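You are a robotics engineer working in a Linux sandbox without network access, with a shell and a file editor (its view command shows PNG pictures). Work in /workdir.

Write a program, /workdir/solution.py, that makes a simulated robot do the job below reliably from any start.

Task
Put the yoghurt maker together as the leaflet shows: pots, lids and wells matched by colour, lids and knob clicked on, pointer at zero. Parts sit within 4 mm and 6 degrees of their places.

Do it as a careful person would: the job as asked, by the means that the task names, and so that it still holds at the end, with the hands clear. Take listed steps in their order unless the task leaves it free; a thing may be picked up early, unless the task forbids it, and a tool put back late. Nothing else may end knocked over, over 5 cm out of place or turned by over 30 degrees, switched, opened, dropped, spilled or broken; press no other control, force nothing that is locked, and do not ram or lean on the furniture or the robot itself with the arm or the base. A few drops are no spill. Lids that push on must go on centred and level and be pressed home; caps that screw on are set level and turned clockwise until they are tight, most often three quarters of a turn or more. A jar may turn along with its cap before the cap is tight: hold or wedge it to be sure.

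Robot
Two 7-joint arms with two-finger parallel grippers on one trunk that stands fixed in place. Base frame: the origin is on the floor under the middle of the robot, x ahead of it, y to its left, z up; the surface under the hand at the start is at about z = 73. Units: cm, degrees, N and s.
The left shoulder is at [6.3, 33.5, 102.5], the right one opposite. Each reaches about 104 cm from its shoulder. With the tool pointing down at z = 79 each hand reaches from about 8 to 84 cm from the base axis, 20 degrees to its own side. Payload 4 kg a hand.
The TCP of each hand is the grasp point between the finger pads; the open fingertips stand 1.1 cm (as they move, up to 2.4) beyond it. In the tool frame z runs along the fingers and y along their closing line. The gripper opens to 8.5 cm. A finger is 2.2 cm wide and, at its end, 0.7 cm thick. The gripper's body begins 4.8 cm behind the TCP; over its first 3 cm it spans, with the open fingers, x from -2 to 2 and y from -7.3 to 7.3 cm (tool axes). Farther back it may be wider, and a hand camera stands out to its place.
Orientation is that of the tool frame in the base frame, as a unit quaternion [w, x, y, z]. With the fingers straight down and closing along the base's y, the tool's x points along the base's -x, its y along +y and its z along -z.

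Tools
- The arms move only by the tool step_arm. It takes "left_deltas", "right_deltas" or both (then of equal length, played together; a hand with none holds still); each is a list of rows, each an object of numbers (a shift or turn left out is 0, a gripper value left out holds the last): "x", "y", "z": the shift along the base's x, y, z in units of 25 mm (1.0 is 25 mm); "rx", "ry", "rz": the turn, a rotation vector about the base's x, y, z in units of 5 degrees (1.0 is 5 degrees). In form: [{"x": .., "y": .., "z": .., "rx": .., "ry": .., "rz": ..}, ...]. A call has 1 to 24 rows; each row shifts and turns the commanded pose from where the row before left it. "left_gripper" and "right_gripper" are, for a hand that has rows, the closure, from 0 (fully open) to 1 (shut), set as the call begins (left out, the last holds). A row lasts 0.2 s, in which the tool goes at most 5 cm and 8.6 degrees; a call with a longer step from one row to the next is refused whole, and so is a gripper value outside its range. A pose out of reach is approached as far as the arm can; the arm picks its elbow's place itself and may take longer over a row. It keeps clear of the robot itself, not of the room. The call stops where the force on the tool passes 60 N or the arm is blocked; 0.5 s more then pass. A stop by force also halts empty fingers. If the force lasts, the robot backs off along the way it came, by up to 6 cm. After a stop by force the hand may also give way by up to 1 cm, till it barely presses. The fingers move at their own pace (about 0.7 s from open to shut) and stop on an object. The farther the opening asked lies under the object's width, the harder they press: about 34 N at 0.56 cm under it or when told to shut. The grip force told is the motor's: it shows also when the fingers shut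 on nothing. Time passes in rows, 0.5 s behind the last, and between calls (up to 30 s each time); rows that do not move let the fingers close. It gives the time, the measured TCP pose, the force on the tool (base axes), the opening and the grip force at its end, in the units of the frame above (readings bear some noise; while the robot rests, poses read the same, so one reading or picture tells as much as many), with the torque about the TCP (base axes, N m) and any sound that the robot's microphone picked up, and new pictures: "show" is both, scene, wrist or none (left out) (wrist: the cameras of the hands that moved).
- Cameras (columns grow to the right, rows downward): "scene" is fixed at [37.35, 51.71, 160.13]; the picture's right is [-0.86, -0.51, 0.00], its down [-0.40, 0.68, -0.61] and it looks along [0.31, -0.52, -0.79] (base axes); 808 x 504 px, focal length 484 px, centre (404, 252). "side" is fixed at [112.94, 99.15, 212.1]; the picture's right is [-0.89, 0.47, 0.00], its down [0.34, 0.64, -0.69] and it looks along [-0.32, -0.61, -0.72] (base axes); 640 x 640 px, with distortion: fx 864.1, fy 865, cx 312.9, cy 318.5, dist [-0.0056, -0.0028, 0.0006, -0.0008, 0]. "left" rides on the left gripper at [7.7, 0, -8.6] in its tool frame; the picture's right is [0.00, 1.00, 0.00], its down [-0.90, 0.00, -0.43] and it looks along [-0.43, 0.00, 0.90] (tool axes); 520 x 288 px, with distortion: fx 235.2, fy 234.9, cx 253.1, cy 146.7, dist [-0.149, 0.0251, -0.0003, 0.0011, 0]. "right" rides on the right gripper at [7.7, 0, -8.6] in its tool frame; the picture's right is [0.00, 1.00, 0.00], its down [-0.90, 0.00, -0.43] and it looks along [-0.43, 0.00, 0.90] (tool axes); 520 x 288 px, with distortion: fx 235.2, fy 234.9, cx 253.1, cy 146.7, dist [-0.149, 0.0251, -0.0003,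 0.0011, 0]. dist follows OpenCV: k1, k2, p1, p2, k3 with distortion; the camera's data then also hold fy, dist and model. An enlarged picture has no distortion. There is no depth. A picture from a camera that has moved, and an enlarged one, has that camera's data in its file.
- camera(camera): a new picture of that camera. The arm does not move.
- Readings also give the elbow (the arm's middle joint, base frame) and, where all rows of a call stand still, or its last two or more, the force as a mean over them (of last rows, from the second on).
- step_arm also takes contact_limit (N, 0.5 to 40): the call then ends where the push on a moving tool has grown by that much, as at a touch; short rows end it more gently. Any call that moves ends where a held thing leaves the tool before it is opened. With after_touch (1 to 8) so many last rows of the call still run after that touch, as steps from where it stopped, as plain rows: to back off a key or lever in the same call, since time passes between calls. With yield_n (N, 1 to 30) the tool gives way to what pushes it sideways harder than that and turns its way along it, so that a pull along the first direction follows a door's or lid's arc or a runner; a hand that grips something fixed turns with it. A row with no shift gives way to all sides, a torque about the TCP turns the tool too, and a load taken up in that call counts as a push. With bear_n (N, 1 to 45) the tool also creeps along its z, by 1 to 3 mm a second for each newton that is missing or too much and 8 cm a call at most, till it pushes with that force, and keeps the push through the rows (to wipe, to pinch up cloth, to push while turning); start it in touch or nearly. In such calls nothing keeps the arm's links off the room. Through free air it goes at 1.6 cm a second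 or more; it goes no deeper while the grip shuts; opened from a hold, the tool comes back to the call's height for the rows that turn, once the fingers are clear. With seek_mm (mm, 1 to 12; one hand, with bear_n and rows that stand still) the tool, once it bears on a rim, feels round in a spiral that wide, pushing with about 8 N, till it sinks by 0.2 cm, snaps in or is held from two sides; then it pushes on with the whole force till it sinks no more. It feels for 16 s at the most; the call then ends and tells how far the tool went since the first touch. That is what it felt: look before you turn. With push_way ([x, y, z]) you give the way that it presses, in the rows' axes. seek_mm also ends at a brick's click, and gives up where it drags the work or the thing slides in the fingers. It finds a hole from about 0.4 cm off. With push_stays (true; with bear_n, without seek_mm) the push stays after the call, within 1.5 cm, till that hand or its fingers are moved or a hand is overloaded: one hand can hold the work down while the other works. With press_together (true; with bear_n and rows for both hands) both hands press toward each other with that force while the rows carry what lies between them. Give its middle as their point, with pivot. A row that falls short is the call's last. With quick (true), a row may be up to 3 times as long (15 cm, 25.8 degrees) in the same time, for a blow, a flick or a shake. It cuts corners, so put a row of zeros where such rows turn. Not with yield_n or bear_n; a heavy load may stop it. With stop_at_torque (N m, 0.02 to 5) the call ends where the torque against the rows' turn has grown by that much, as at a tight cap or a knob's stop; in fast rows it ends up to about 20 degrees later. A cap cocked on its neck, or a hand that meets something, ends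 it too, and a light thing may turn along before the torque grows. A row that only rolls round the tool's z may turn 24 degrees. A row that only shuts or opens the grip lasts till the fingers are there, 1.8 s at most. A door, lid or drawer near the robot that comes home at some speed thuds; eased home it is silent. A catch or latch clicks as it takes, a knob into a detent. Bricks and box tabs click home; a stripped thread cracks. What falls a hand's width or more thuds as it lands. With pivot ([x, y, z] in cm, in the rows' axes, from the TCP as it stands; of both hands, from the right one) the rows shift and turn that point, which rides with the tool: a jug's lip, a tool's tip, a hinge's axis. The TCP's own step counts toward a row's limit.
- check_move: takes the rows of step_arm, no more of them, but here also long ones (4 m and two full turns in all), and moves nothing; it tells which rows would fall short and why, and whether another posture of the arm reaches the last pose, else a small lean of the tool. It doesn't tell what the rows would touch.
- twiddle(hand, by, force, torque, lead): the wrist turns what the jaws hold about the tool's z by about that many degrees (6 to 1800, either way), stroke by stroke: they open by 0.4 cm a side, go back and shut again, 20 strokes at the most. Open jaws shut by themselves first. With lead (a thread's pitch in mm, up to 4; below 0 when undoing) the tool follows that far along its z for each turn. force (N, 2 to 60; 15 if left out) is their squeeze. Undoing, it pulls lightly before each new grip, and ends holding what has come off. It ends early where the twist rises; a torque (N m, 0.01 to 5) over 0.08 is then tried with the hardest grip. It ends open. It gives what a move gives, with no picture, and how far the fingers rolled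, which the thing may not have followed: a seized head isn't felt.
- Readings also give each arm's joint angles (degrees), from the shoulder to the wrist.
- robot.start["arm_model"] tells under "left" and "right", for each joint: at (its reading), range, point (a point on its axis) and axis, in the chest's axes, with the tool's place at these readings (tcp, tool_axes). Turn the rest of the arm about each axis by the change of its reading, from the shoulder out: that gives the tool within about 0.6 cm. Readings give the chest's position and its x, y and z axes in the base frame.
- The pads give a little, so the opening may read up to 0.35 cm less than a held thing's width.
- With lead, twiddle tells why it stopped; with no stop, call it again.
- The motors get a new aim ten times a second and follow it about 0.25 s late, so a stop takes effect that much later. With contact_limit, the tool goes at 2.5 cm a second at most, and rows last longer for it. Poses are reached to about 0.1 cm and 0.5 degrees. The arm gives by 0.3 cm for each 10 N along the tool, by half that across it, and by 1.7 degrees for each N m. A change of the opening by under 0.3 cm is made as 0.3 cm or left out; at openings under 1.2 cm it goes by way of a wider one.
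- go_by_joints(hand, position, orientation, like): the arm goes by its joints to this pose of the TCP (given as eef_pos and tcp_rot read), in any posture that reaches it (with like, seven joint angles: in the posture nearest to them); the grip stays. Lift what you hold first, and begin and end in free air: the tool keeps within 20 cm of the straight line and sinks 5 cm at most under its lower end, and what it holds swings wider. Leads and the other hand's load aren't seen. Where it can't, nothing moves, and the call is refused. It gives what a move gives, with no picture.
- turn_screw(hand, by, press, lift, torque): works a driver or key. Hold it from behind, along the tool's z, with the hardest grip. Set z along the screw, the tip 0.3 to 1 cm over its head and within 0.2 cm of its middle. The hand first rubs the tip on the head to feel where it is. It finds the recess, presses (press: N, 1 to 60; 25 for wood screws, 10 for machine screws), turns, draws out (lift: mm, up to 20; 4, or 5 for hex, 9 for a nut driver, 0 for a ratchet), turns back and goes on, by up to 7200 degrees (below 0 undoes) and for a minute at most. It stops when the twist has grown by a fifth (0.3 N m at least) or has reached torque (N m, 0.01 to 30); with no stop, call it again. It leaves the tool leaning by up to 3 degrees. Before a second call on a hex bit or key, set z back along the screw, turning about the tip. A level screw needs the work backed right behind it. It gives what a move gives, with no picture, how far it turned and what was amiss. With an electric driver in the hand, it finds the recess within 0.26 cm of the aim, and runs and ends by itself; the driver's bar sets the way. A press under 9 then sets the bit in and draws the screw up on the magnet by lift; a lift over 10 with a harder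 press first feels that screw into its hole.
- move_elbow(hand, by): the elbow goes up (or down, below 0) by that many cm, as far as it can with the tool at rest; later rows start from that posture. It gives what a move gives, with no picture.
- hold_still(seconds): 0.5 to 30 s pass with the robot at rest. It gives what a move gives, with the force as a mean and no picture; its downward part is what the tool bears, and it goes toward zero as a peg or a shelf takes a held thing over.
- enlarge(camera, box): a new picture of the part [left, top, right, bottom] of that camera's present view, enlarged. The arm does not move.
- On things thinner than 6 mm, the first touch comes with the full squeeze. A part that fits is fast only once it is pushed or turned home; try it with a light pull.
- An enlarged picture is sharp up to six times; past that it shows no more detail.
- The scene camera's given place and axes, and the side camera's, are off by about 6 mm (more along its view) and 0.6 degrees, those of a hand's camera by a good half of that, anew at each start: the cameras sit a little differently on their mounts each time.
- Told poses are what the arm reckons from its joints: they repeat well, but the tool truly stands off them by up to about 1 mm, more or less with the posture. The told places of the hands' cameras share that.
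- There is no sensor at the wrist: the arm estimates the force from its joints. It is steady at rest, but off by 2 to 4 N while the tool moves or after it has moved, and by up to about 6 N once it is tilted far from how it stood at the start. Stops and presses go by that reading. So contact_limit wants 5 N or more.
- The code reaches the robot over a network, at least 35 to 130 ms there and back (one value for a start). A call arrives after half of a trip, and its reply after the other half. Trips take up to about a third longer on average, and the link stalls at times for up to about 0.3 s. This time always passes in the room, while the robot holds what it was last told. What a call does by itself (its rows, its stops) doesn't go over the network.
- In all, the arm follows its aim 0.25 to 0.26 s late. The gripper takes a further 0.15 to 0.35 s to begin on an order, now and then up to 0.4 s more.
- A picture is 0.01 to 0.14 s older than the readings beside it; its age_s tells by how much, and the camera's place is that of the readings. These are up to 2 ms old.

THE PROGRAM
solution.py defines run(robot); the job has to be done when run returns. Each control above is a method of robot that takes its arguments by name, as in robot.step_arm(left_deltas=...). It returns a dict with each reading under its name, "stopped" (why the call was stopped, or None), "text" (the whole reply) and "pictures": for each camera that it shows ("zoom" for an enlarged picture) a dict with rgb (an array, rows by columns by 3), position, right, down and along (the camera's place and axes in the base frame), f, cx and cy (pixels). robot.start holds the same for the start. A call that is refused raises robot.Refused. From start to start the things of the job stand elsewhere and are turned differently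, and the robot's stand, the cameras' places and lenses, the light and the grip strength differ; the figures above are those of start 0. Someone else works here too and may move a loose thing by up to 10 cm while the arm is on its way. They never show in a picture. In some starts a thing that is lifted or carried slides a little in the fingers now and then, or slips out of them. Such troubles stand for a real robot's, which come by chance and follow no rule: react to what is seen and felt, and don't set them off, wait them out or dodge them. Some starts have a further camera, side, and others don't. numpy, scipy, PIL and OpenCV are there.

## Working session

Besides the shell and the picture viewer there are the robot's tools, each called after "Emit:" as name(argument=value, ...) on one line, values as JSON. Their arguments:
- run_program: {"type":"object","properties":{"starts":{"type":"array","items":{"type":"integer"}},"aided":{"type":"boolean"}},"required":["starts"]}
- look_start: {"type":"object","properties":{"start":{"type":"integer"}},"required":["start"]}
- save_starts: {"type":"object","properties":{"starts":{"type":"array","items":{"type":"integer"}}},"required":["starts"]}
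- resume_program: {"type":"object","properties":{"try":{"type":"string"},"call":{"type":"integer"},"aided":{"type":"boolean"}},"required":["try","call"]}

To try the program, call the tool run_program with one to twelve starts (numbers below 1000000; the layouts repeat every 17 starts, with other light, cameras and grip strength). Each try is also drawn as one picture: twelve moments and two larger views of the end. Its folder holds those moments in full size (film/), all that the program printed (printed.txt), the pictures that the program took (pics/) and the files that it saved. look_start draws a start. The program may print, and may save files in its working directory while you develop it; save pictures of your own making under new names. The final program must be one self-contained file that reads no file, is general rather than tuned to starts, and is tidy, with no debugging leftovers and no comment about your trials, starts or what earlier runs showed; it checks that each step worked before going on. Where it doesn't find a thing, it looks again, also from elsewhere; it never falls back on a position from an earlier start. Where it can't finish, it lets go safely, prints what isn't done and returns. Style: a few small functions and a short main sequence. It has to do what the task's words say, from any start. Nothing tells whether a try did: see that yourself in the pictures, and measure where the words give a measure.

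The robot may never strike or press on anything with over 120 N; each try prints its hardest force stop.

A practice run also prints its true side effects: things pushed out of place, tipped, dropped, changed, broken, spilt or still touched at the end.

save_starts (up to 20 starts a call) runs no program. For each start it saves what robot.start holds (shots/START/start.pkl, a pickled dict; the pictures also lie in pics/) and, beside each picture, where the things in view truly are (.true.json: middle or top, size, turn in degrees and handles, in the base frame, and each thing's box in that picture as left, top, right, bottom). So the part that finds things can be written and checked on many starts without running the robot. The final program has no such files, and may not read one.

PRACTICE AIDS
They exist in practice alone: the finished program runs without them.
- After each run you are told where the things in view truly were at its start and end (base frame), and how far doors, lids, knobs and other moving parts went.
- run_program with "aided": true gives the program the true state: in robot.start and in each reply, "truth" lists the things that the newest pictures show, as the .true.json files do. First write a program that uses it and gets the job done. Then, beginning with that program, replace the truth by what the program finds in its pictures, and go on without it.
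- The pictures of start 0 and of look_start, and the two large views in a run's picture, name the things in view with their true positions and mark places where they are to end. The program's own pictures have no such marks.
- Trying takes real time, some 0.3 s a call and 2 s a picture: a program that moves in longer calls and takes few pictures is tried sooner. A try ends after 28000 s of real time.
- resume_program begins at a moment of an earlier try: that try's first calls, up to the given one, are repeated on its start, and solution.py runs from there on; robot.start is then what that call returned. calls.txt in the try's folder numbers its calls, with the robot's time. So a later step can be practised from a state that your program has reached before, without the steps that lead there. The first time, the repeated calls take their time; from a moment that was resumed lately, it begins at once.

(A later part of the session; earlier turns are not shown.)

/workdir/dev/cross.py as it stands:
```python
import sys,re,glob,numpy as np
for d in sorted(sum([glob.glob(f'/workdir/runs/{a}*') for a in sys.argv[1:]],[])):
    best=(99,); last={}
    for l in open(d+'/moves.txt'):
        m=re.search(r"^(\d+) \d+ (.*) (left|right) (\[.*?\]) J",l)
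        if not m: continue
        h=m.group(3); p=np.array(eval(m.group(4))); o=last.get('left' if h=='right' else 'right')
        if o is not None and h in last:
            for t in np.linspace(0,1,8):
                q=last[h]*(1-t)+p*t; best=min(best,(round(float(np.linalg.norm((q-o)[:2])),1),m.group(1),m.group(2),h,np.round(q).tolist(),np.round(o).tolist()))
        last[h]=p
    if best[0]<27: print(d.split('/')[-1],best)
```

Emit:
run_program(starts=[63,64,65,66,67,68,69,70,71,72,73,76], aided=false)

```text
start 63: the program ran to its end; ended at 855 s after 611 calls; force stops 0; side effects: none; picture: runs/032_start63/film.png
truly, at the start (base frame, cm): yoghurt pot middle [81.8, -33.0, 76.4], turned 147.0 degrees; yoghurt pot middle [61.5, -41.5, 77.9], turned -90.0 degrees; yoghurt pot middle [79.2, -22.4, 76.4], turned -68.0 degrees; yoghurt pot middle [61.5, -24.5, 77.9], turned -90.0 degrees; yoghurt pot middle [61.5, -33.0, 77.9], turned -90.0 degrees; yoghurt pot middle [74.3, -41.6, 77.9], turned -46.0 degrees; clear cover middle [60.2, 39.4, 79.6], turned -41.0 degrees; pot lid middle [46.9, 16.5, 75.2], turned 101.0 degrees; pot lid middle [51.5, -24.5, 75.2], turned -90.0 degrees; pot lid middle [51.5, -33.0, 75.2], turned -90.0 degrees; pot lid middle [63.3, 14.7, 75.2], turned -90.0 degrees; pot lid middle [72.2, 14.7, 75.2], turned -90.0 degrees; pot lid middle [51.5, -41.5, 75.2], turned -90.0 degrees; timer knob middle [44.4, -0.2, 75.4], turned 52.0 degrees; yoghurt maker base middle [61.1, -4.5, 76.7], turned -90.0 degrees; yoghurt maker board middle [60.0, -4.5, 73.7], turned -90.0 degrees
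truly, at the end (base frame, cm): yoghurt pot middle [67.4, 3.6, 80.5], turned -152.0 degrees; yoghurt pot middle [67.5, -4.4, 80.5], turned 0.0 degrees; yoghurt pot middle [67.4, -12.4, 80.5], turned -22.0 degrees; yoghurt pot middle [59.7, 3.6, 80.5], turned -75.0 degrees; yoghurt pot middle [59.7, -4.4, 80.5], turned -46.0 degrees; yoghurt pot middle [59.6, -12.4, 80.5], turned -30.0 degrees; clear cover middle [63.5, -4.6, 82.3], turned -90.0 degrees; pot lid middle [67.4, 3.6, 83.5], turned 84.0 degrees; pot lid middle [67.5, -4.4, 83.5], turned 17.0 degrees; pot lid middle [67.4, -12.4, 83.5], turned -89.0 degrees; pot lid middle [59.7, 3.6, 83.5], turned -88.0 degrees; pot lid middle [59.7, -4.4, 83.5], turned -90.0 degrees; pot lid middle [59.6, -12.4, 83.5], turned -28.0 degrees; timer knob middle [51.9, -12.0, 78.1], turned -90.0 degrees
orange pot: it has moved; looking again
The yoghurt maker is put together.

start 64: the program ran to its end; ended at 926 s after 644 calls; force stops 0; side effects: none; picture: runs/032_start64/film.png
truly, at the start (base frame, cm): yoghurt pot middle [70.9, -19.1, 77.9], turned 122.0 degrees; yoghurt pot middle [56.5, -31.5, 77.9], turned -90.0 degrees; yoghurt pot middle [74.7, -8.5, 77.0], turned 73.0 degrees; yoghurt pot middle [56.5, -14.5, 77.9], turned -90.0 degrees; yoghurt pot middle [56.7, -21.8, 77.9], turned -18.0 degrees; yoghurt pot middle [65.9, -34.3, 77.9], turned 117.0 degrees; clear cover middle [59.9, 38.5, 79.7], turned -178.0 degrees; pot lid middle [49.4, 24.7, 75.2], turned -90.0 degrees; pot lid middle [46.5, -14.5, 75.2], turned -90.0 degrees; pot lid middle [46.5, -23.0, 75.2], turned -90.0 degrees; pot lid middle [58.3, 24.7, 75.2], turned -90.0 degrees; pot lid middle [67.2, 24.7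, 75.2], turned -90.0 degrees; pot lid middle [46.5, -31.5, 75.2], turned -90.0 degrees; timer knob middle [36.6, 15.7, 74.5], turned -91.0 degrees; yoghurt maker base middle [56.1, 5.5, 76.7], turned -90.0 degrees; yoghurt maker board middle [55.0, 5.5, 73.7], turned -90.0 degrees
truly, at the end (base frame, cm): yoghurt pot middle [62.3, 13.6, 80.5], turned -163.0 degrees; yoghurt pot middle [62.4, 5.6, 80.5], turned 14.0 degrees; yoghurt pot middle [62.4, -2.4, 80.5], turned 158.0 degrees; yoghurt pot middle [54.5, 13.6, 80.5], turned -90.0 degrees; yoghurt pot middle [54.5, 5.5, 80.5], turned -37.0 degrees; yoghurt pot middle [54.6, -2.4, 80.5], turned 133.0 degrees; clear cover middle [58.4, 5.4, 82.3], turned 90.0 degrees; pot lid middle [62.3, 13.6, 83.5], turned -74.0 degrees; pot lid middle [62.4, 5.6, 83.5], turned 12.0 degrees; pot lid middle [62.4, -2.4, 83.5], turned -87.0 degrees; pot lid middle [54.5, 13.6, 83.5], turned -61.0 degrees; pot lid middle [54.5, 5.5, 83.5], turned -60.0 degrees; pot lid middle [54.6, -2.4, 83.5], turned -45.0 degrees; timer knob middle [46.9, -2.0, 78.1], turned -90.0 degrees
blue lid: it slipped out of the fingers; looking again
The yoghurt maker is put together.

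start 65: the program ran to its end; ended at 955 s after 661 calls; force stops 0; side effects: none; picture: runs/032_start65/film.png
truly, at the start (base frame, cm): yoghurt pot middle [74.9, -21.8, 77.9], turned -168.0 degrees; yoghurt pot middle [66.5, -31.7, 77.9], turned 97.0 degrees; yoghurt pot middle [73.9, -12.8, 77.9], turned -122.0 degrees; yoghurt pot middle [61.5, -14.5, 77.9], turned -90.0 degrees; yoghurt pot middle [61.5, -23.0, 77.9], turned -90.0 degrees; yoghurt pot middle [75.8, -31.2, 77.9], turned 69.0 degrees; clear cover middle [62.0, 47.2, 79.7], turned 138.0 degrees; pot lid middle [54.4, 24.7, 75.2], turned -90.0 degrees; pot lid middle [47.0, -12.1, 75.2], turned 177.0 degrees; pot lid middle [53.2, -23.2, 75.2], turned 136.0 degrees; pot lid middle [64.2, 23.8, 75.2], turned -19.0 degrees; pot lid middle [72.2, 24.7, 75.2], turned -90.0 degrees; pot lid middle [53.1, -32.7, 75.2], turned 43.0 degrees; timer knob middle [42.1, 14.2, 74.5], turned 86.0 degrees; yoghurt maker base middle [61.1, 5.5, 76.7], turned -90.0 degrees; yoghurt maker board middle [60.0, 5.5, 73.7], turned -90.0 degrees
truly, at the end (base frame, cm): yoghurt pot middle [67.5, 13.4, 80.5], turned -106.0 degrees; yoghurt pot middle [67.4, 5.5, 80.5], turned 157.0 degrees; yoghurt pot middle [67.5, -2.5, 80.5], turned -103.0 degrees; yoghurt pot middle [59.6, 13.5, 80.5], turned -77.0 degrees; yoghurt pot middle [59.6, 5.5, 80.5], turned -91.0 degrees; yoghurt pot middle [59.7, -2.5, 80.5], turned 99.0 degrees; clear cover middle [63.5, 5.5, 82.3], turned 90.0 degrees; pot lid middle [67.5, 13.4, 83.5], turned -92.0 degrees; pot lid middle [67.4, 5.5, 83.5], turned -157.0 degrees; pot lid middle [67.5, -2.5, 83.5], turned -136.0 degrees; pot lid middle [59.6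, 13.5, 83.5], turned -125.0 degrees; pot lid middle [59.6, 5.5, 83.5], turned -166.0 degrees; pot lid middle [59.7, -2.5, 83.5], turned 86.0 degrees; timer knob middle [51.9, -2.0, 78.1], turned -89.0 degrees
green pot: it has moved; looking again
The yoghurt maker is put together.

start 66: the program ran to its end; ended at 856 s after 598 calls; force stops 0; side effects: none; picture: runs/032_start66/film.png
truly, at the start (base frame, cm): yoghurt pot middle [73.2, -19.1, 75.7], turned 89.0 degrees; yoghurt pot middle [51.5, -29.8, 77.9], turned 19.0 degrees; yoghurt pot middle [65.2, -8.5, 77.9], turned 62.0 degrees; yoghurt pot middle [51.5, -9.5, 77.9], turned -90.0 degrees; yoghurt pot middle [51.5, -18.0, 77.9], turned -90.0 degrees; yoghurt pot middle [65.3, -26.5, 77.9], turned 179.0 degrees; clear cover middle [49.7, 51.8, 79.7], turned -5.0 degrees; pot lid middle [44.4, 29.7, 75.2], turned -90.0 degrees; pot lid middle [41.5, -9.5, 75.2], turned -90.0 degrees; pot lid middle [39.0, -20.1, 75.2], turned -107.0 degrees; pot lid middle [53.3, 29.7, 75.2], turned -90.0 degrees; pot lid middle [57.6, 37.6, 75.2], turned -179.0 degrees; pot lid middle [41.6, -29.9, 75.2], turned 15.0 degrees; timer knob middle [34.6, 29.7, 75.4], turned -61.0 degrees; yoghurt maker base middle [51.1, 10.5, 76.7], turned -90.0 degrees; yoghurt maker board middle [50.0, 10.5, 73.7], turned -90.0 degrees
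truly, at the end (base frame, cm): yoghurt pot middle [57.5, 18.5, 80.5], turned 136.0 degrees; yoghurt pot middle [57.5, 10.6, 80.5], turned 140.0 degrees; yoghurt pot middle [57.5, 2.5, 80.5], turned 61.0 degrees; yoghurt pot middle [49.6, 18.6, 80.5], turned -105.0 degrees; yoghurt pot middle [49.7, 10.5, 80.5], turned -90.0 degrees; yoghurt pot middle [49.6, 2.5, 80.5], turned -151.0 degrees; clear cover middle [53.5, 10.5, 82.3], turned -90.0 degrees; pot lid middle [57.5, 18.5, 83.5], turned -90.0 degrees; pot lid middle [57.5, 10.6, 83.5], turned -102.0 degrees; pot lid middle [57.5, 2.5, 83.5], turned 145.0 degrees; pot lid middle [49.6, 18.6, 83.5], turned -177.0 degrees; pot lid middle [49.7, 10.5, 83.5], turned 64.0 degrees; pot lid middle [49.6, 2.5, 83.5], turned 27.0 degrees; timer knob middle [41.9, 3.0, 78.1], turned -90.0 degrees; yoghurt maker base middle [51.1, 10.5, 76.7], turned -90.0 degrees; yoghurt maker board middle [50.0, 10.5, 73.7], turned -90.0 degrees
The yoghurt maker is put together.

start 67: the program ran to its end; ended at 873 s after 578 calls; force stops 0; side effects: none; picture: runs/032_start67/film.png
truly, at the start (base frame, cm): yoghurt pot middle [69.8, -27.7, 77.0], turned -127.0 degrees; yoghurt pot middle [51.5, -31.5, 77.9], turned -90.0 degrees; yoghurt pot middle [60.9, -18.1, 77.9], turned 140.0 degrees; yoghurt pot middle [51.5, -14.5, 77.9], turned -90.0 degrees; yoghurt pot middle [51.5, -23.0, 77.9], turned -90.0 degrees; yoghurt pot middle [61.7, -37.4, 77.9], turned 15.0 degrees; clear cover middle [50.1, 47.2, 79.7], turned 38.0 degrees; pot lid middle [44.8, 27.0, 75.2], turned 99.0 degrees; pot lid middle [41.5, -14.5, 75.2], turned -90.0 degrees; pot lid middle [41.5, -23.0, 75.2], turned -90.0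 degrees; pot lid middle [53.3, 24.7, 75.2], turned -90.0 degrees; pot lid middle [63.9, 26.8, 75.2], turned -125.0 degrees; pot lid middle [42.5, -36.7, 75.2], turned -160.0 degrees; timer knob middle [34.6, 21.9, 75.4], turned 85.0 degrees; yoghurt maker base middle [51.1, 5.5, 76.7], turned -90.0 degrees; yoghurt maker board middle [50.0, 5.5, 73.7], turned -90.0 degrees
truly, at the end (base frame, cm): yoghurt pot middle [57.4, 13.5, 80.5], turned -68.0 degrees; yoghurt pot middle [57.4, 5.6, 80.5], turned -74.0 degrees; yoghurt pot middle [57.4, -2.4, 80.5], turned 155.0 degrees; yoghurt pot middle [49.6, 13.6, 80.5], turned -75.0 degrees; yoghurt pot middle [49.7, 5.5, 80.5], turned -90.0 degrees; yoghurt pot middle [49.6, -2.4, 80.5], turned 31.0 degrees; clear cover middle [53.7, 5.5, 82.3], turned -90.0 degrees; pot lid middle [57.4, 13.5, 83.5], turned 84.0 degrees; pot lid middle [57.4, 5.6, 83.5], turned -74.0 degrees; pot lid middle [57.4, -2.4, 83.5], turned -31.0 degrees; pot lid middle [49.6, 13.6, 83.5], turned 179.0 degrees; pot lid middle [49.7, 5.5, 83.5], turned -136.0 degrees; pot lid middle [49.6, -2.4, 83.5], turned -130.0 degrees; timer knob middle [41.9, -2.0, 78.1], turned -91.0 degrees
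The yoghurt maker is put together.

start 68: the program ran to its end; ended at 865 s after 583 calls; force stops 0; side effects: none; picture: runs/032_start68/film.png
truly, at the start (base frame, cm): yoghurt pot middle [78.6, -34.9, 77.9], turned 106.0 degrees; yoghurt pot middle [67.9, -59.3, 75.7], turned -180.0 degrees; yoghurt pot middle [86.8, -31.1, 76.4], turned 29.0 degrees; yoghurt pot middle [66.5, -29.5, 77.9], turned -90.0 degrees; yoghurt pot middle [68.7, -38.1, 77.9], turned 146.0 degrees; yoghurt pot middle [80.9, -46.6, 77.9], turned -173.0 degrees; clear cover middle [61.7, 26.8, 79.7], turned -180.0 degrees; pot lid middle [59.4, 9.7, 75.2], turned -90.0 degrees; pot lid middle [58.0, -27.8, 75.2], turned -99.0 degrees; pot lid middle [58.2, -38.7, 75.2], turned -69.0 degrees; pot lid middle [68.3, 9.7, 75.2], turned -90.0 degrees; pot lid middle [77.2, 9.7, 75.2], turned -90.0 degrees; pot lid middle [55.4, -51.4, 75.2], turned -167.0 degrees; timer knob middle [48.8, -6.1, 75.4], turned -111.0 degrees; yoghurt maker base middle [66.1, -9.5, 76.7], turned -90.0 degrees; yoghurt maker board middle [65.0, -9.5, 73.7], turned -90.0 degrees
truly, at the end (base frame, cm): yoghurt pot middle [72.4, -1.4, 80.5], turned 166.0 degrees; yoghurt pot middle [72.4, -9.4, 80.5], turned 171.0 degrees; yoghurt pot middle [72.4, -17.5, 80.5], turned 30.0 degrees; yoghurt pot middle [64.7, -1.5, 80.5], turned -45.0 degrees; yoghurt pot middle [64.7, -9.5, 80.5], turned -139.0 degrees; yoghurt pot middle [64.6, -17.5, 80.5], turned 173.0 degrees; clear cover middle [68.5, -9.4, 82.3], turned 90.0 degrees; pot lid middle [72.4, -1.4, 83.5], turned -106.0 degrees; pot lid middle [72.4, -9.4, 83.5], turned 2.0 degrees; pot lid middle [72.4, -17.5, 83.5],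 turned -81.0 degrees; pot lid middle [64.7, -1.5, 83.5], turned -73.0 degrees; pot lid middle [64.7, -9.5, 83.5], turned -105.0 degrees; pot lid middle [64.6, -17.5, 83.5], turned -111.0 degrees; timer knob middle [56.9, -17.0, 78.1], turned -88.0 degrees
The yoghurt maker is put together.

start 69: the program ran to its end; ended at 794 s after 546 calls; force stops 0; side effects: none; picture: runs/032_start69/film.png
truly, at the start (base frame, cm): yoghurt pot middle [75.3, -18.0, 76.4], turned -150.0 degrees; yoghurt pot middle [61.8, -35.1, 77.9], turned -84.0 degrees; yoghurt pot middle [66.8, -12.6, 77.9], turned 108.0 degrees; yoghurt pot middle [56.5, -14.5, 77.9], turned -90.0 degrees; yoghurt pot middle [56.5, -23.0, 77.9], turned -90.0 degrees; yoghurt pot middle [70.8, -33.1, 77.9], turned -135.0 degrees; clear cover middle [51.1, 44.9, 79.7], turned -80.0 degrees; pot lid middle [50.1, 23.9, 75.2], turned 77.0 degrees; pot lid middle [46.5, -14.5, 75.2], turned -90.0 degrees; pot lid middle [46.5, -23.0, 75.2], turned -90.0 degrees; pot lid middle [58.3, 24.7, 75.2], turned -90.0 degrees; pot lid middle [66.9, 32.3, 75.2], turned -92.0 degrees; pot lid middle [50.8, -35.6, 75.2], turned 64.0 degrees; timer knob middle [43.8, 22.1, 75.4], turned 178.0 degrees; yoghurt maker base middle [56.1, 5.5, 76.7], turned -90.0 degrees; yoghurt maker board middle [55.0, 5.5, 73.7], turned -90.0 degrees
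truly, at the end (base frame, cm): yoghurt pot middle [62.5, 13.6, 80.5], turned -89.0 degrees; yoghurt pot middle [62.5, 5.6, 80.5], turned -9.0 degrees; yoghurt pot middle [62.5, -2.5, 80.5], turned 79.0 degrees; yoghurt pot middle [54.6, 13.5, 80.5], turned -91.0 degrees; yoghurt pot middle [54.7, 5.5, 80.5], turned -91.0 degrees; yoghurt pot middle [54.6, -2.5, 80.5], turned -105.0 degrees; clear cover middle [58.5, 5.5, 82.3], turned -89.0 degrees; pot lid middle [62.5, 13.6, 83.5], turned -26.0 degrees; pot lid middle [62.5, 5.6, 83.5], turned 1.0 degrees; pot lid middle [62.5, -2.5, 83.5], turned -75.0 degrees; pot lid middle [54.6, 13.5, 83.5], turned 158.0 degrees; pot lid middle [54.7, 5.5, 83.5], turned -137.0 degrees; pot lid middle [54.6, -2.5, 83.5], turned 111.0 degrees; timer knob middle [46.9, -2.0, 78.1], turned -89.0 degrees
The yoghurt maker is put together.

start 70: the program ran to its end; ended at 856 s after 586 calls; force stops 0; side effects: none; picture: runs/032_start70/film.png
truly, at the start (base frame, cm): yoghurt pot middle [62.7, -38.6, 77.9], turned -123.0 degrees; yoghurt pot middle [50.2, -51.4, 77.9], turned 33.0 degrees; yoghurt pot middle [60.5, -29.5, 77.9], turned -90.0 degrees; yoghurt pot middle [51.5, -29.5, 77.9], turned -90.0 degrees; yoghurt pot middle [51.5, -38.0, 77.9], turned -90.0 degrees; yoghurt pot middle [64.2, -46.8, 77.9], turned -98.0 degrees; clear cover middle [45.4, 26.4, 79.7], turned 15.0 degrees; pot lid middle [44.4, 9.7, 75.2], turned -90.0 degrees; pot lid middle [43.8, -29.1, 75.2], turned 3.0 degrees; pot lid middle [41.5, -38.0, 75.2], turned -90.0 degrees; pot lid middle [53.3, 9.7, 75.2], turned -90.0 degrees; pot lid middle [62.2, 9.7, 75.2], turned -90.0 degrees; pot lid middle [41.5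, -46.5, 75.2], turned -90.0 degrees; timer knob middle [35.3, -5.0, 75.4], turned -8.0 degrees; yoghurt maker base middle [51.1, -9.5, 76.7], turned -90.0 degrees; yoghurt maker board middle [50.0, -9.5, 73.7], turned -90.0 degrees
truly, at the end (base frame, cm): yoghurt pot middle [57.4, -1.4, 80.5], turned -19.0 degrees; yoghurt pot middle [57.4, -9.4, 80.5], turned 107.0 degrees; yoghurt pot middle [57.5, -17.4, 80.5], turned -45.0 degrees; yoghurt pot middle [49.6, -1.4, 80.5], turned -45.0 degrees; yoghurt pot middle [49.6, -9.5, 80.5], turned -1.0 degrees; yoghurt pot middle [49.7, -17.4, 80.5], turned -69.0 degrees; clear cover middle [53.5, -9.6, 82.3], turned -90.0 degrees; pot lid middle [57.4, -1.4, 83.5], turned -90.0 degrees; pot lid middle [57.4, -9.4, 83.5], turned 62.0 degrees; pot lid middle [57.5, -17.4, 83.5], turned 0.0 degrees; pot lid middle [49.6, -1.4, 83.5], turned -105.0 degrees; pot lid middle [49.6, -9.5, 83.5], turned -90.0 degrees; pot lid middle [49.7, -17.4, 83.5], turned -30.0 degrees; timer knob middle [41.9, -17.0, 78.1], turned -89.0 degrees; yoghurt maker base middle [51.1, -9.5, 76.7], turned -90.0 degrees; yoghurt maker board middle [50.0, -9.5, 73.7], turned -90.0 degrees
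The yoghurt maker is put together.

start 71: the program ran to its end; ended at 875 s after 592 calls; force stops 0; side effects: none; picture: runs/032_start71/film.png
truly, at the start (base frame, cm): yoghurt pot middle [60.5, -23.0, 77.9], turned -90.0 degrees; yoghurt pot middle [50.6, -35.6, 77.9], turned 93.0 degrees; yoghurt pot middle [60.5, -14.5, 77.9], turned -90.0 degrees; yoghurt pot middle [51.5, -14.5, 77.9], turned -90.0 degrees; yoghurt pot middle [51.5, -23.0, 77.9], turned -90.0 degrees; yoghurt pot middle [60.7, -34.8, 77.9], turned -143.0 degrees; clear cover middle [54.3, 48.3, 79.7], turned 106.0 degrees; pot lid middle [44.4, 24.7, 75.2], turned -90.0 degrees; pot lid middle [39.5, -13.7, 75.2], turned 50.0 degrees; pot lid middle [36.9, -23.8, 75.2], turned 33.0 degrees; pot lid middle [53.3, 24.7, 75.2], turned -90.0 degrees; pot lid middle [62.2, 24.7, 75.2], turned -90.0 degrees; pot lid middle [39.1, -33.4, 75.2], turned -46.0 degrees; timer knob middle [34.5, 10.4, 75.4], turned -87.0 degrees; yoghurt maker base middle [51.1, 5.5, 76.7], turned -90.0 degrees; yoghurt maker board middle [50.0, 5.5, 73.7], turned -90.0 degrees
truly, at the end (base frame, cm): yoghurt pot middle [57.4, 13.5, 80.5], turned -61.0 degrees; yoghurt pot middle [57.4, 5.5, 80.5], turned 154.0 degrees; yoghurt pot middle [57.5, -2.5, 80.5], turned -48.0 degrees; yoghurt pot middle [49.6, 13.6, 80.5], turned -75.0 degrees; yoghurt pot middle [49.6, 5.6, 80.5], turned -89.0 degrees; yoghurt pot middle [49.6, -2.5, 80.5], turned -113.0 degrees; clear cover middle [53.5, 5.6, 82.3], turned 90.0 degrees; pot lid middle [57.4, 13.5, 83.5], turned -94.0 degrees; pot lid middle [57.4, 5.5, 83.5], turned 63.0 degrees; pot lid middle [57.5, -2.5, 83.5], turned 126.0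 degrees; pot lid middle [49.6, 13.6, 83.5], turned 160.0 degrees; pot lid middle [49.6, 5.6, 83.5], turned 179.0 degrees; pot lid middle [49.6, -2.5, 83.5], turned -1.0 degrees; timer knob middle [41.9, -2.0, 78.1], turned -92.0 degrees
green pot: it has moved; looking again
The yoghurt maker is put together.

start 72: the program ran to its end; ended at 1036 s after 721 calls; force stops 0; side effects: none; picture: runs/032_start72/film.png
truly, at the start (base frame, cm): yoghurt pot middle [74.9, -24.1, 77.9], turned -116.0 degrees; yoghurt pot middle [61.4, -34.1, 77.9], turned -135.0 degrees; yoghurt pot middle [74.8, -13.5, 77.9], turned -63.0 degrees; yoghurt pot middle [65.4, -13.8, 77.9], turned -42.0 degrees; yoghurt pot middle [64.0, -23.9, 77.9], turned 147.0 degrees; yoghurt pot middle [72.9, -36.5, 77.9], turned -137.0 degrees; clear cover middle [60.7, 47.1, 79.7], turned 40.0 degrees; pot lid middle [49.2, 26.5, 75.2], turned 0.0 degrees; pot lid middle [46.1, -14.1, 75.2], turned 68.0 degrees; pot lid middle [50.4, -25.4, 75.2], turned 31.0 degrees; pot lid middle [63.3, 24.7, 75.2], turned -90.0 degrees; pot lid middle [74.8, 25.9, 75.2], turned -84.0 degrees; pot lid middle [52.6, -34.8, 75.2], turned -104.0 degrees; timer knob middle [42.3, 13.2, 74.7], turned -30.0 degrees; yoghurt maker base middle [61.1, 5.5, 76.7], turned -90.0 degrees; yoghurt maker board middle [60.0, 5.5, 73.7], turned -90.0 degrees
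truly, at the end (base frame, cm): yoghurt pot middle [67.4, 13.5, 80.5], turned -12.0 degrees; yoghurt pot middle [67.4, 5.4, 80.5], turned -103.0 degrees; yoghurt pot middle [67.4, -2.4, 80.5], turned -63.0 degrees; yoghurt pot middle [59.6, 13.6, 80.5], turned -27.0 degrees; yoghurt pot middle [59.5, 5.5, 80.5], turned 165.0 degrees; yoghurt pot middle [59.6, -2.4, 80.5], turned -91.0 degrees; clear cover middle [63.4, 5.4, 82.3], turned -90.0 degrees; pot lid middle [67.4, 13.5, 83.5], turned 14.0 degrees; pot lid middle [67.4, 5.4, 83.5], turned 89.0 degrees; pot lid middle [67.4, -2.4, 83.5], turned 135.0 degrees; pot lid middle [59.6, 13.6, 83.5], turned 159.0 degrees; pot lid middle [59.5, 5.5, 83.5], turned -109.0 degrees; pot lid middle [59.6, -2.4, 83.5], turned -60.0 degrees; timer knob middle [51.9, -2.0, 78.1], turned -90.0 degrees
red pot: it has moved; looking again
red lid: it slipped out of the fingers; looking again
The yoghurt maker is put together.

start 73: the program ran to its end; ended at 966 s after 648 calls; force stops 0; side effects: none; picture: runs/032_start73/film.png
truly, at the start (base frame, cm): yoghurt pot middle [79.2, -21.4, 76.4], turned -12.0 degrees; yoghurt pot middle [59.2, -29.1, 77.9], turned -90.0 degrees; yoghurt pot middle [79.8, -7.2, 76.9], turned 123.0 degrees; yoghurt pot middle [61.5, -9.5, 77.9], turned -90.0 degrees; yoghurt pot middle [59.8, -18.6, 77.9], turned 85.0 degrees; yoghurt pot middle [74.9, -31.2, 77.9], turned 5.0 degrees; clear cover middle [57.0, 47.6, 79.7], turned -10.0 degrees; pot lid middle [54.5, 31.3, 75.2], turned -93.0 degrees; pot lid middle [53.6, -8.5, 75.2], turned 115.0 degrees; pot lid middle [51.5, -18.0, 75.2], turned -90.0 degrees; pot lid middle [63.3, 29.7, 75.2], turned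 -90.0 degrees; pot lid middle [72.2, 29.7, 75.2], turned -90.0 degrees; pot lid middle [50.5, -30.0, 75.2], turned 50.0 degrees; timer knob middle [45.2, 15.3, 75.4], turned -26.0 degrees; yoghurt maker base middle [61.1, 10.5, 76.7], turned -90.0 degrees; yoghurt maker board middle [60.0, 10.5, 73.7], turned -90.0 degrees
truly, at the end (base frame, cm): yoghurt pot middle [67.4, 18.4, 80.5], turned 78.0 degrees; yoghurt pot middle [67.4, 10.4, 80.5], turned 12.0 degrees; yoghurt pot middle [67.4, 2.4, 80.5], turned 93.0 degrees; yoghurt pot middle [59.6, 18.4, 80.5], turned -90.0 degrees; yoghurt pot middle [59.6, 10.5, 80.5], turned 101.0 degrees; yoghurt pot middle [59.7, 2.5, 80.5], turned 34.0 degrees; clear cover middle [63.5, 10.3, 82.3], turned -90.0 degrees; pot lid middle [67.4, 18.4, 83.5], turned 178.0 degrees; pot lid middle [67.4, 10.4, 83.5], turned 131.0 degrees; pot lid middle [67.4, 2.4, 83.5], turned -88.0 degrees; pot lid middle [59.6, 18.4, 83.5], turned 163.0 degrees; pot lid middle [59.6, 10.5, 83.5], turned -164.0 degrees; pot lid middle [59.7, 2.5, 83.5], turned 96.0 degrees; timer knob middle [51.9, 3.0, 78.1], turned -89.0 degrees; yoghurt maker base middle [61.1, 10.5, 76.7], turned -90.0 degrees
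yellow pot: it has moved; looking again
The yoghurt maker is put together.

start 76: the program ran to its end; ended at 1000 s after 681 calls; force stops 0; side effects: none; picture: runs/032_start76/film.png
truly, at the start (base frame, cm): yoghurt pot middle [66.5, -26.6, 77.9], turned -104.0 degrees; yoghurt pot middle [64.3, -34.3, 77.9], turned -98.0 degrees; yoghurt pot middle [79.0, -18.9, 75.7], turned -98.0 degrees; yoghurt pot middle [59.7, -18.0, 77.9], turned 5.0 degrees; yoghurt pot middle [54.1, -27.9, 77.9], turned -2.0 degrees; yoghurt pot middle [78.5, -37.1, 75.7], turned 87.0 degrees; clear cover middle [51.2, 46.6, 79.7], turned 85.0 degrees; pot lid middle [49.4, 24.7, 75.2], turned -90.0 degrees; pot lid middle [46.5, -14.5, 75.2], turned -90.0 degrees; pot lid middle [46.5, -23.0, 75.2], turned -90.0 degrees; pot lid middle [58.3, 24.7, 75.2], turned -90.0 degrees; pot lid middle [67.1, 29.5, 75.2], turned -156.0 degrees; pot lid middle [48.2, -36.4, 75.2], turned 18.0 degrees; timer knob middle [36.7, 20.0, 74.5], turned -90.0 degrees; yoghurt maker base middle [56.1, 5.5, 76.7], turned -90.0 degrees; yoghurt maker board middle [55.0, 5.5, 73.7], turned -90.0 degrees
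truly, at the end (base frame, cm): yoghurt pot middle [62.5, 13.5, 80.5], turned -59.0 degrees; yoghurt pot middle [62.5, 5.5, 80.5], turned -68.0 degrees; yoghurt pot middle [62.5, -2.4, 80.5], turned -105.0 degrees; yoghurt pot middle [54.7, 13.5, 80.5], turned 49.0 degrees; yoghurt pot middle [54.6, 5.5, 80.5], turned 28.0 degrees; yoghurt pot middle [54.7, -2.4, 80.5], turned -147.0 degrees; clear cover middle [58.6, 5.5, 82.3], turned 90.0 degrees; pot lid middle [62.5, 13.5, 83.5], turned -104.0 degrees; pot lid middle [62.5, 5.5, 83.5], turned -151.0 degrees; pot lid middle [62.5, -2.4, 83.5], turned 3.0 degrees; pot lid middle [54.7, 13.5, 83.5], turned 165.0 degrees; pot lid middle [54.6, 5.5, 83.5], turned 159.0 degrees; pot lid middle [54.7, -2.4, 83.5], turned 69.0 degrees; timer knob middle [46.9, -2.0, 78.1], turned -92.0 degrees
The yoghurt maker is put together.
```

```bash
cd /workdir; export OMP_NUM_THREADS=1; python dev/lg.py 032 | cut -c1-200; python dev/fk.py 032; python dev/cross.py 032; grep -c move_elbow runs/032*/moves.txt | tr '\n' ' '
```

```text
== 032_start63 [611   855] PRINT The yoghurt maker is put together.
[327   450] pick orange pot RAISED Setback('it has moved') best 0.09
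[467   649] press_home purple lid [0.02, 0.08, 0.11] clicked True best 0.00
   seeks 0 snaps 7
== 032_start64 [644   926] PRINT The yoghurt maker is put together.
[471   672]       left {} [58.3, 24.53, 86.03] w 1.32 F [-1.0, -0.0, 0.0] [] the held thing left the tool; the comman
[471   672] seat blue lid RAISED Setback('it slipped out of the fingers') best 0.00
[553   779] plan knob right ASIDE lean [39.0, -0.0] yaw -1
[572   816] set_aside knob [-0.46, -17.48, -2.39] clicked False best 0.00
   seeks 1 snaps 7
== 032_start65 [661   954] PRINT The yoghurt maker is put together.
[105   148] pick green pot RAISED Setback('it has moved') best 0.08
[544   782] press_home blue lid [-0.03, 0.08, 0.05] clicked True best 0.00
[562   803] plan knob right ASIDE lean [38.0, -3.0] yaw -4
[582   841] set_aside knob [5.61, -25.59, -2.6] clicked False best 0.00
   seeks 0 snaps 7
== 032_start66 [598   856] PRINT The yoghurt maker is put together.
[162   226] plan red pot right ASIDE lean [10.0, -0.0] yaw -1
[178   256] set_aside red pot [4.19, -36.94, -3.38] clicked False best 0.00
[187   266] plan red pot right ASIDE lean [0.0, -41.0] yaw -90
[210   307] set_aside red pot [-1.87, -57.05, -4.17] clicked False best 0.00
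   seeks 0 snaps 7
== 032_start67 [578   873] PRINT The yoghurt maker is put together.
[443   664] press_home orange lid [0.05, 0.09, 0.05] clicked True best 0.00
   seeks 2 snaps 7
== 032_start68 [583   865] PRINT The yoghurt maker is put together.
[134   183] plan yellow pot right ASIDE lean [-0.0, -0.0] yaw -90
[152   218] set_aside yellow pot [-19.94, -53.03, -4.63] clicked False best 0.00
[161   228] plan yellow pot right ASIDE lean [-35.0, -21.0] yaw 31
[181   266] set_aside yellow pot [-1.93, -48.86, -4.04] clicked False best 0.00
   seeks 0 snaps 7
== 032_start69 [546   794] PRINT The yoghurt maker is put together.
[471   684] press_home blue lid [-0.07, 0.11, 0.01] clicked True best 0.00
   seeks 1 snaps 7
== 032_start70 [586   856] PRINT The yoghurt maker is put together.
   seeks 5 snaps 7
== 032_start71 [592   874] PRINT The yoghurt maker is put together.
[104   147] pick green pot RAISED Setback('it has moved') best 0.12
   seeks 2 snaps 7
== 032_start72 [721  1036] PRINT The yoghurt maker is put together.
[159   219] pick red pot RAISED Setback('it has moved') best 0.15
[322   454]       left {} [49.06, 26.43, 88.91] w 3.0 F [2.0, 0.0, -1.0] [] the held thing left the tool; the comman
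[322   454] seat red lid RAISED Setback('it slipped out of the fingers') best 0.00
[399   563] press_home red lid [-0.02, -0.02, -0.0] clicked True best 0.00
[601   855] press_home blue lid [0.03, 0.05, -0.01] clicked True best 0.00
[615   871] plan knob right ASIDE lean [7.0, 0.0] yaw 2
[636   912] set_aside knob [5.58, -25.59, -2.5] clicked False best 0.00
   seeks 0 snaps 7
== 032_start73 [648   966] PRINT The yoghurt maker is put together.
[139   198] pick yellow pot RAISED Setback('it has moved') best 0.06
   seeks 4 snaps 7
== 032_start76 [681  1000] PRINT The yoghurt maker is put together.
[ 97   126] plan green pot right ASIDE lean [10.0, -2.0] yaw -8
[112   157] set_aside green pot [-17.95, -44.99, -4.86] clicked False best 0.00
[119   164] plan green pot right ASIDE lean [-37.0, -22.0] yaw 30
[140   201] set_aside green pot [8.06, -45.01, -4.07] clicked False best 0.00
[340   483] plan purple pot right ASIDE lean [10.0, -1.0] yaw -3
[357   516] set_aside purple pot [-7.97, -15.06, -3.4] clicked False best 0.00
[367   528] plan purple pot right ASIDE lean [25.0, -44.0] yaw 120
[387   567] set_aside purple pot [25.91, -12.87, -4.09] clicked False best 0.00
[584   848] plan knob right ASIDE lean [39.0, 1.0] yaw 1
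[603   886] set_aside knob [-0.51, -17.54, -2.8] clicked False best 0.00
   seeks 2 snaps 7
032_start63 elbow-wall 15@128 wrist-wall 12@128 lat -16@7 J2min 10@91 J5 -47@479 J6 28@75 91@580 J7 150@7
032_start64 elbow-wall 8@8 wrist-wall 13@300 lat -18@8 J2min 8@612 J5 -51@421 J6 27@398 101@572 J7 142@8
032_start65 elbow-wall 8@7 wrist-wall 12@590 lat -17@7 J2min 10@467 J5 43@579 J6 26@35 88@578 J7 149@7
032_start66 elbow-wall 6@7 wrist-wall 10@218 lat -16@7 J2min 5@537 J5 62@208 J6 30@545 94@592 J7 142@7
032_start67 elbow-wall 5@7 wrist-wall 10@282 lat -20@7 J2min 5@404 J5 -42@250 J6 27@227 90@7 J7 141@7
032_start68 elbow-wall 17@188 wrist-wall 11@133 lat 12@546 J2min 8@522 J5 -43@83 J6 22@77 101@551 J7 -150@7
032_start69 elbow-wall 13@186 wrist-wall 12@372 lat -13@7 J2min 7@520 J5 -35@249 J6 27@226 87@539 J7 142@7
032_start70 elbow-wall 23@292 wrist-wall 12@292 lat -11@412 J2min 1@511 J5 46@409 J6 29@484 90@526 J7 -142@7
032_start71 elbow-wall 13@7 wrist-wall 12@174 lat -16@7 J2min 6@235 J5 40@487 J6 25@278 91@589 J7 140@7
032_start72 elbow-wall 10@239 wrist-wall 11@412 lat -12@364 J2min 5@616 J5 -42@529 J6 27@612 91@706 J7 -156@7
032_start73 elbow-wall 12@350 wrist-wall 10@350 lat -9@46 J2min 10@472 J5 37@30 J6 25@33 95@578 J7 144@7
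032_start76 elbow-wall 9@110 wrist-wall 8@110 lat -13@7 J2min 7@573 J5 54@376 J6 16@111 101@599 J7 143@7
032_start63 (25.0, '263', "('pick', 'red lid')", 'right', [45.0, 17.0, 89.0], [45.0, 42.0, 103.0])
032_start66 (23.8, '424', "('seat', 'blue pot')", 'right', [50.0, 18.0, 82.0], [45.0, 42.0, 103.0])
032_start67 (25.3, '95', "('inspect', 'green pot')", 'left', [52.0, -18.0, 91.0], [45.0, -42.0, 103.0])
032_start71 (21.3, '304', "('inspect', 'red lid')", 'right', [36.0, 23.0, 89.0], [45.0, 42.0, 103.0])
032_start73 (23.3, '259', "('inspect', 'green lid')", 'left', [44.0, -18.0, 89.0], [45.0, -42.0, 103.0])
032_start76 (23.9, '589', "('pick', 'knob')", 'right', [35.0, 20.0, 89.0], [45.0, 42.0, 103.0])
runs/032_start63/moves.txt:38 runs/032_start64/moves.txt:41 runs/032_start65/moves.txt:41 runs/032_start66/moves.txt:35 runs/032_start67/moves.txt:27 runs/032_start68/moves.txt:28 runs/032_start69/moves.txt:21 runs/032_start70/moves.txt:26 runs/032_start71/moves.txt:29 runs/032_start72/moves.txt:29 runs/032_start73/moves.txt:25 runs/032_start76/moves.txt:36 
```

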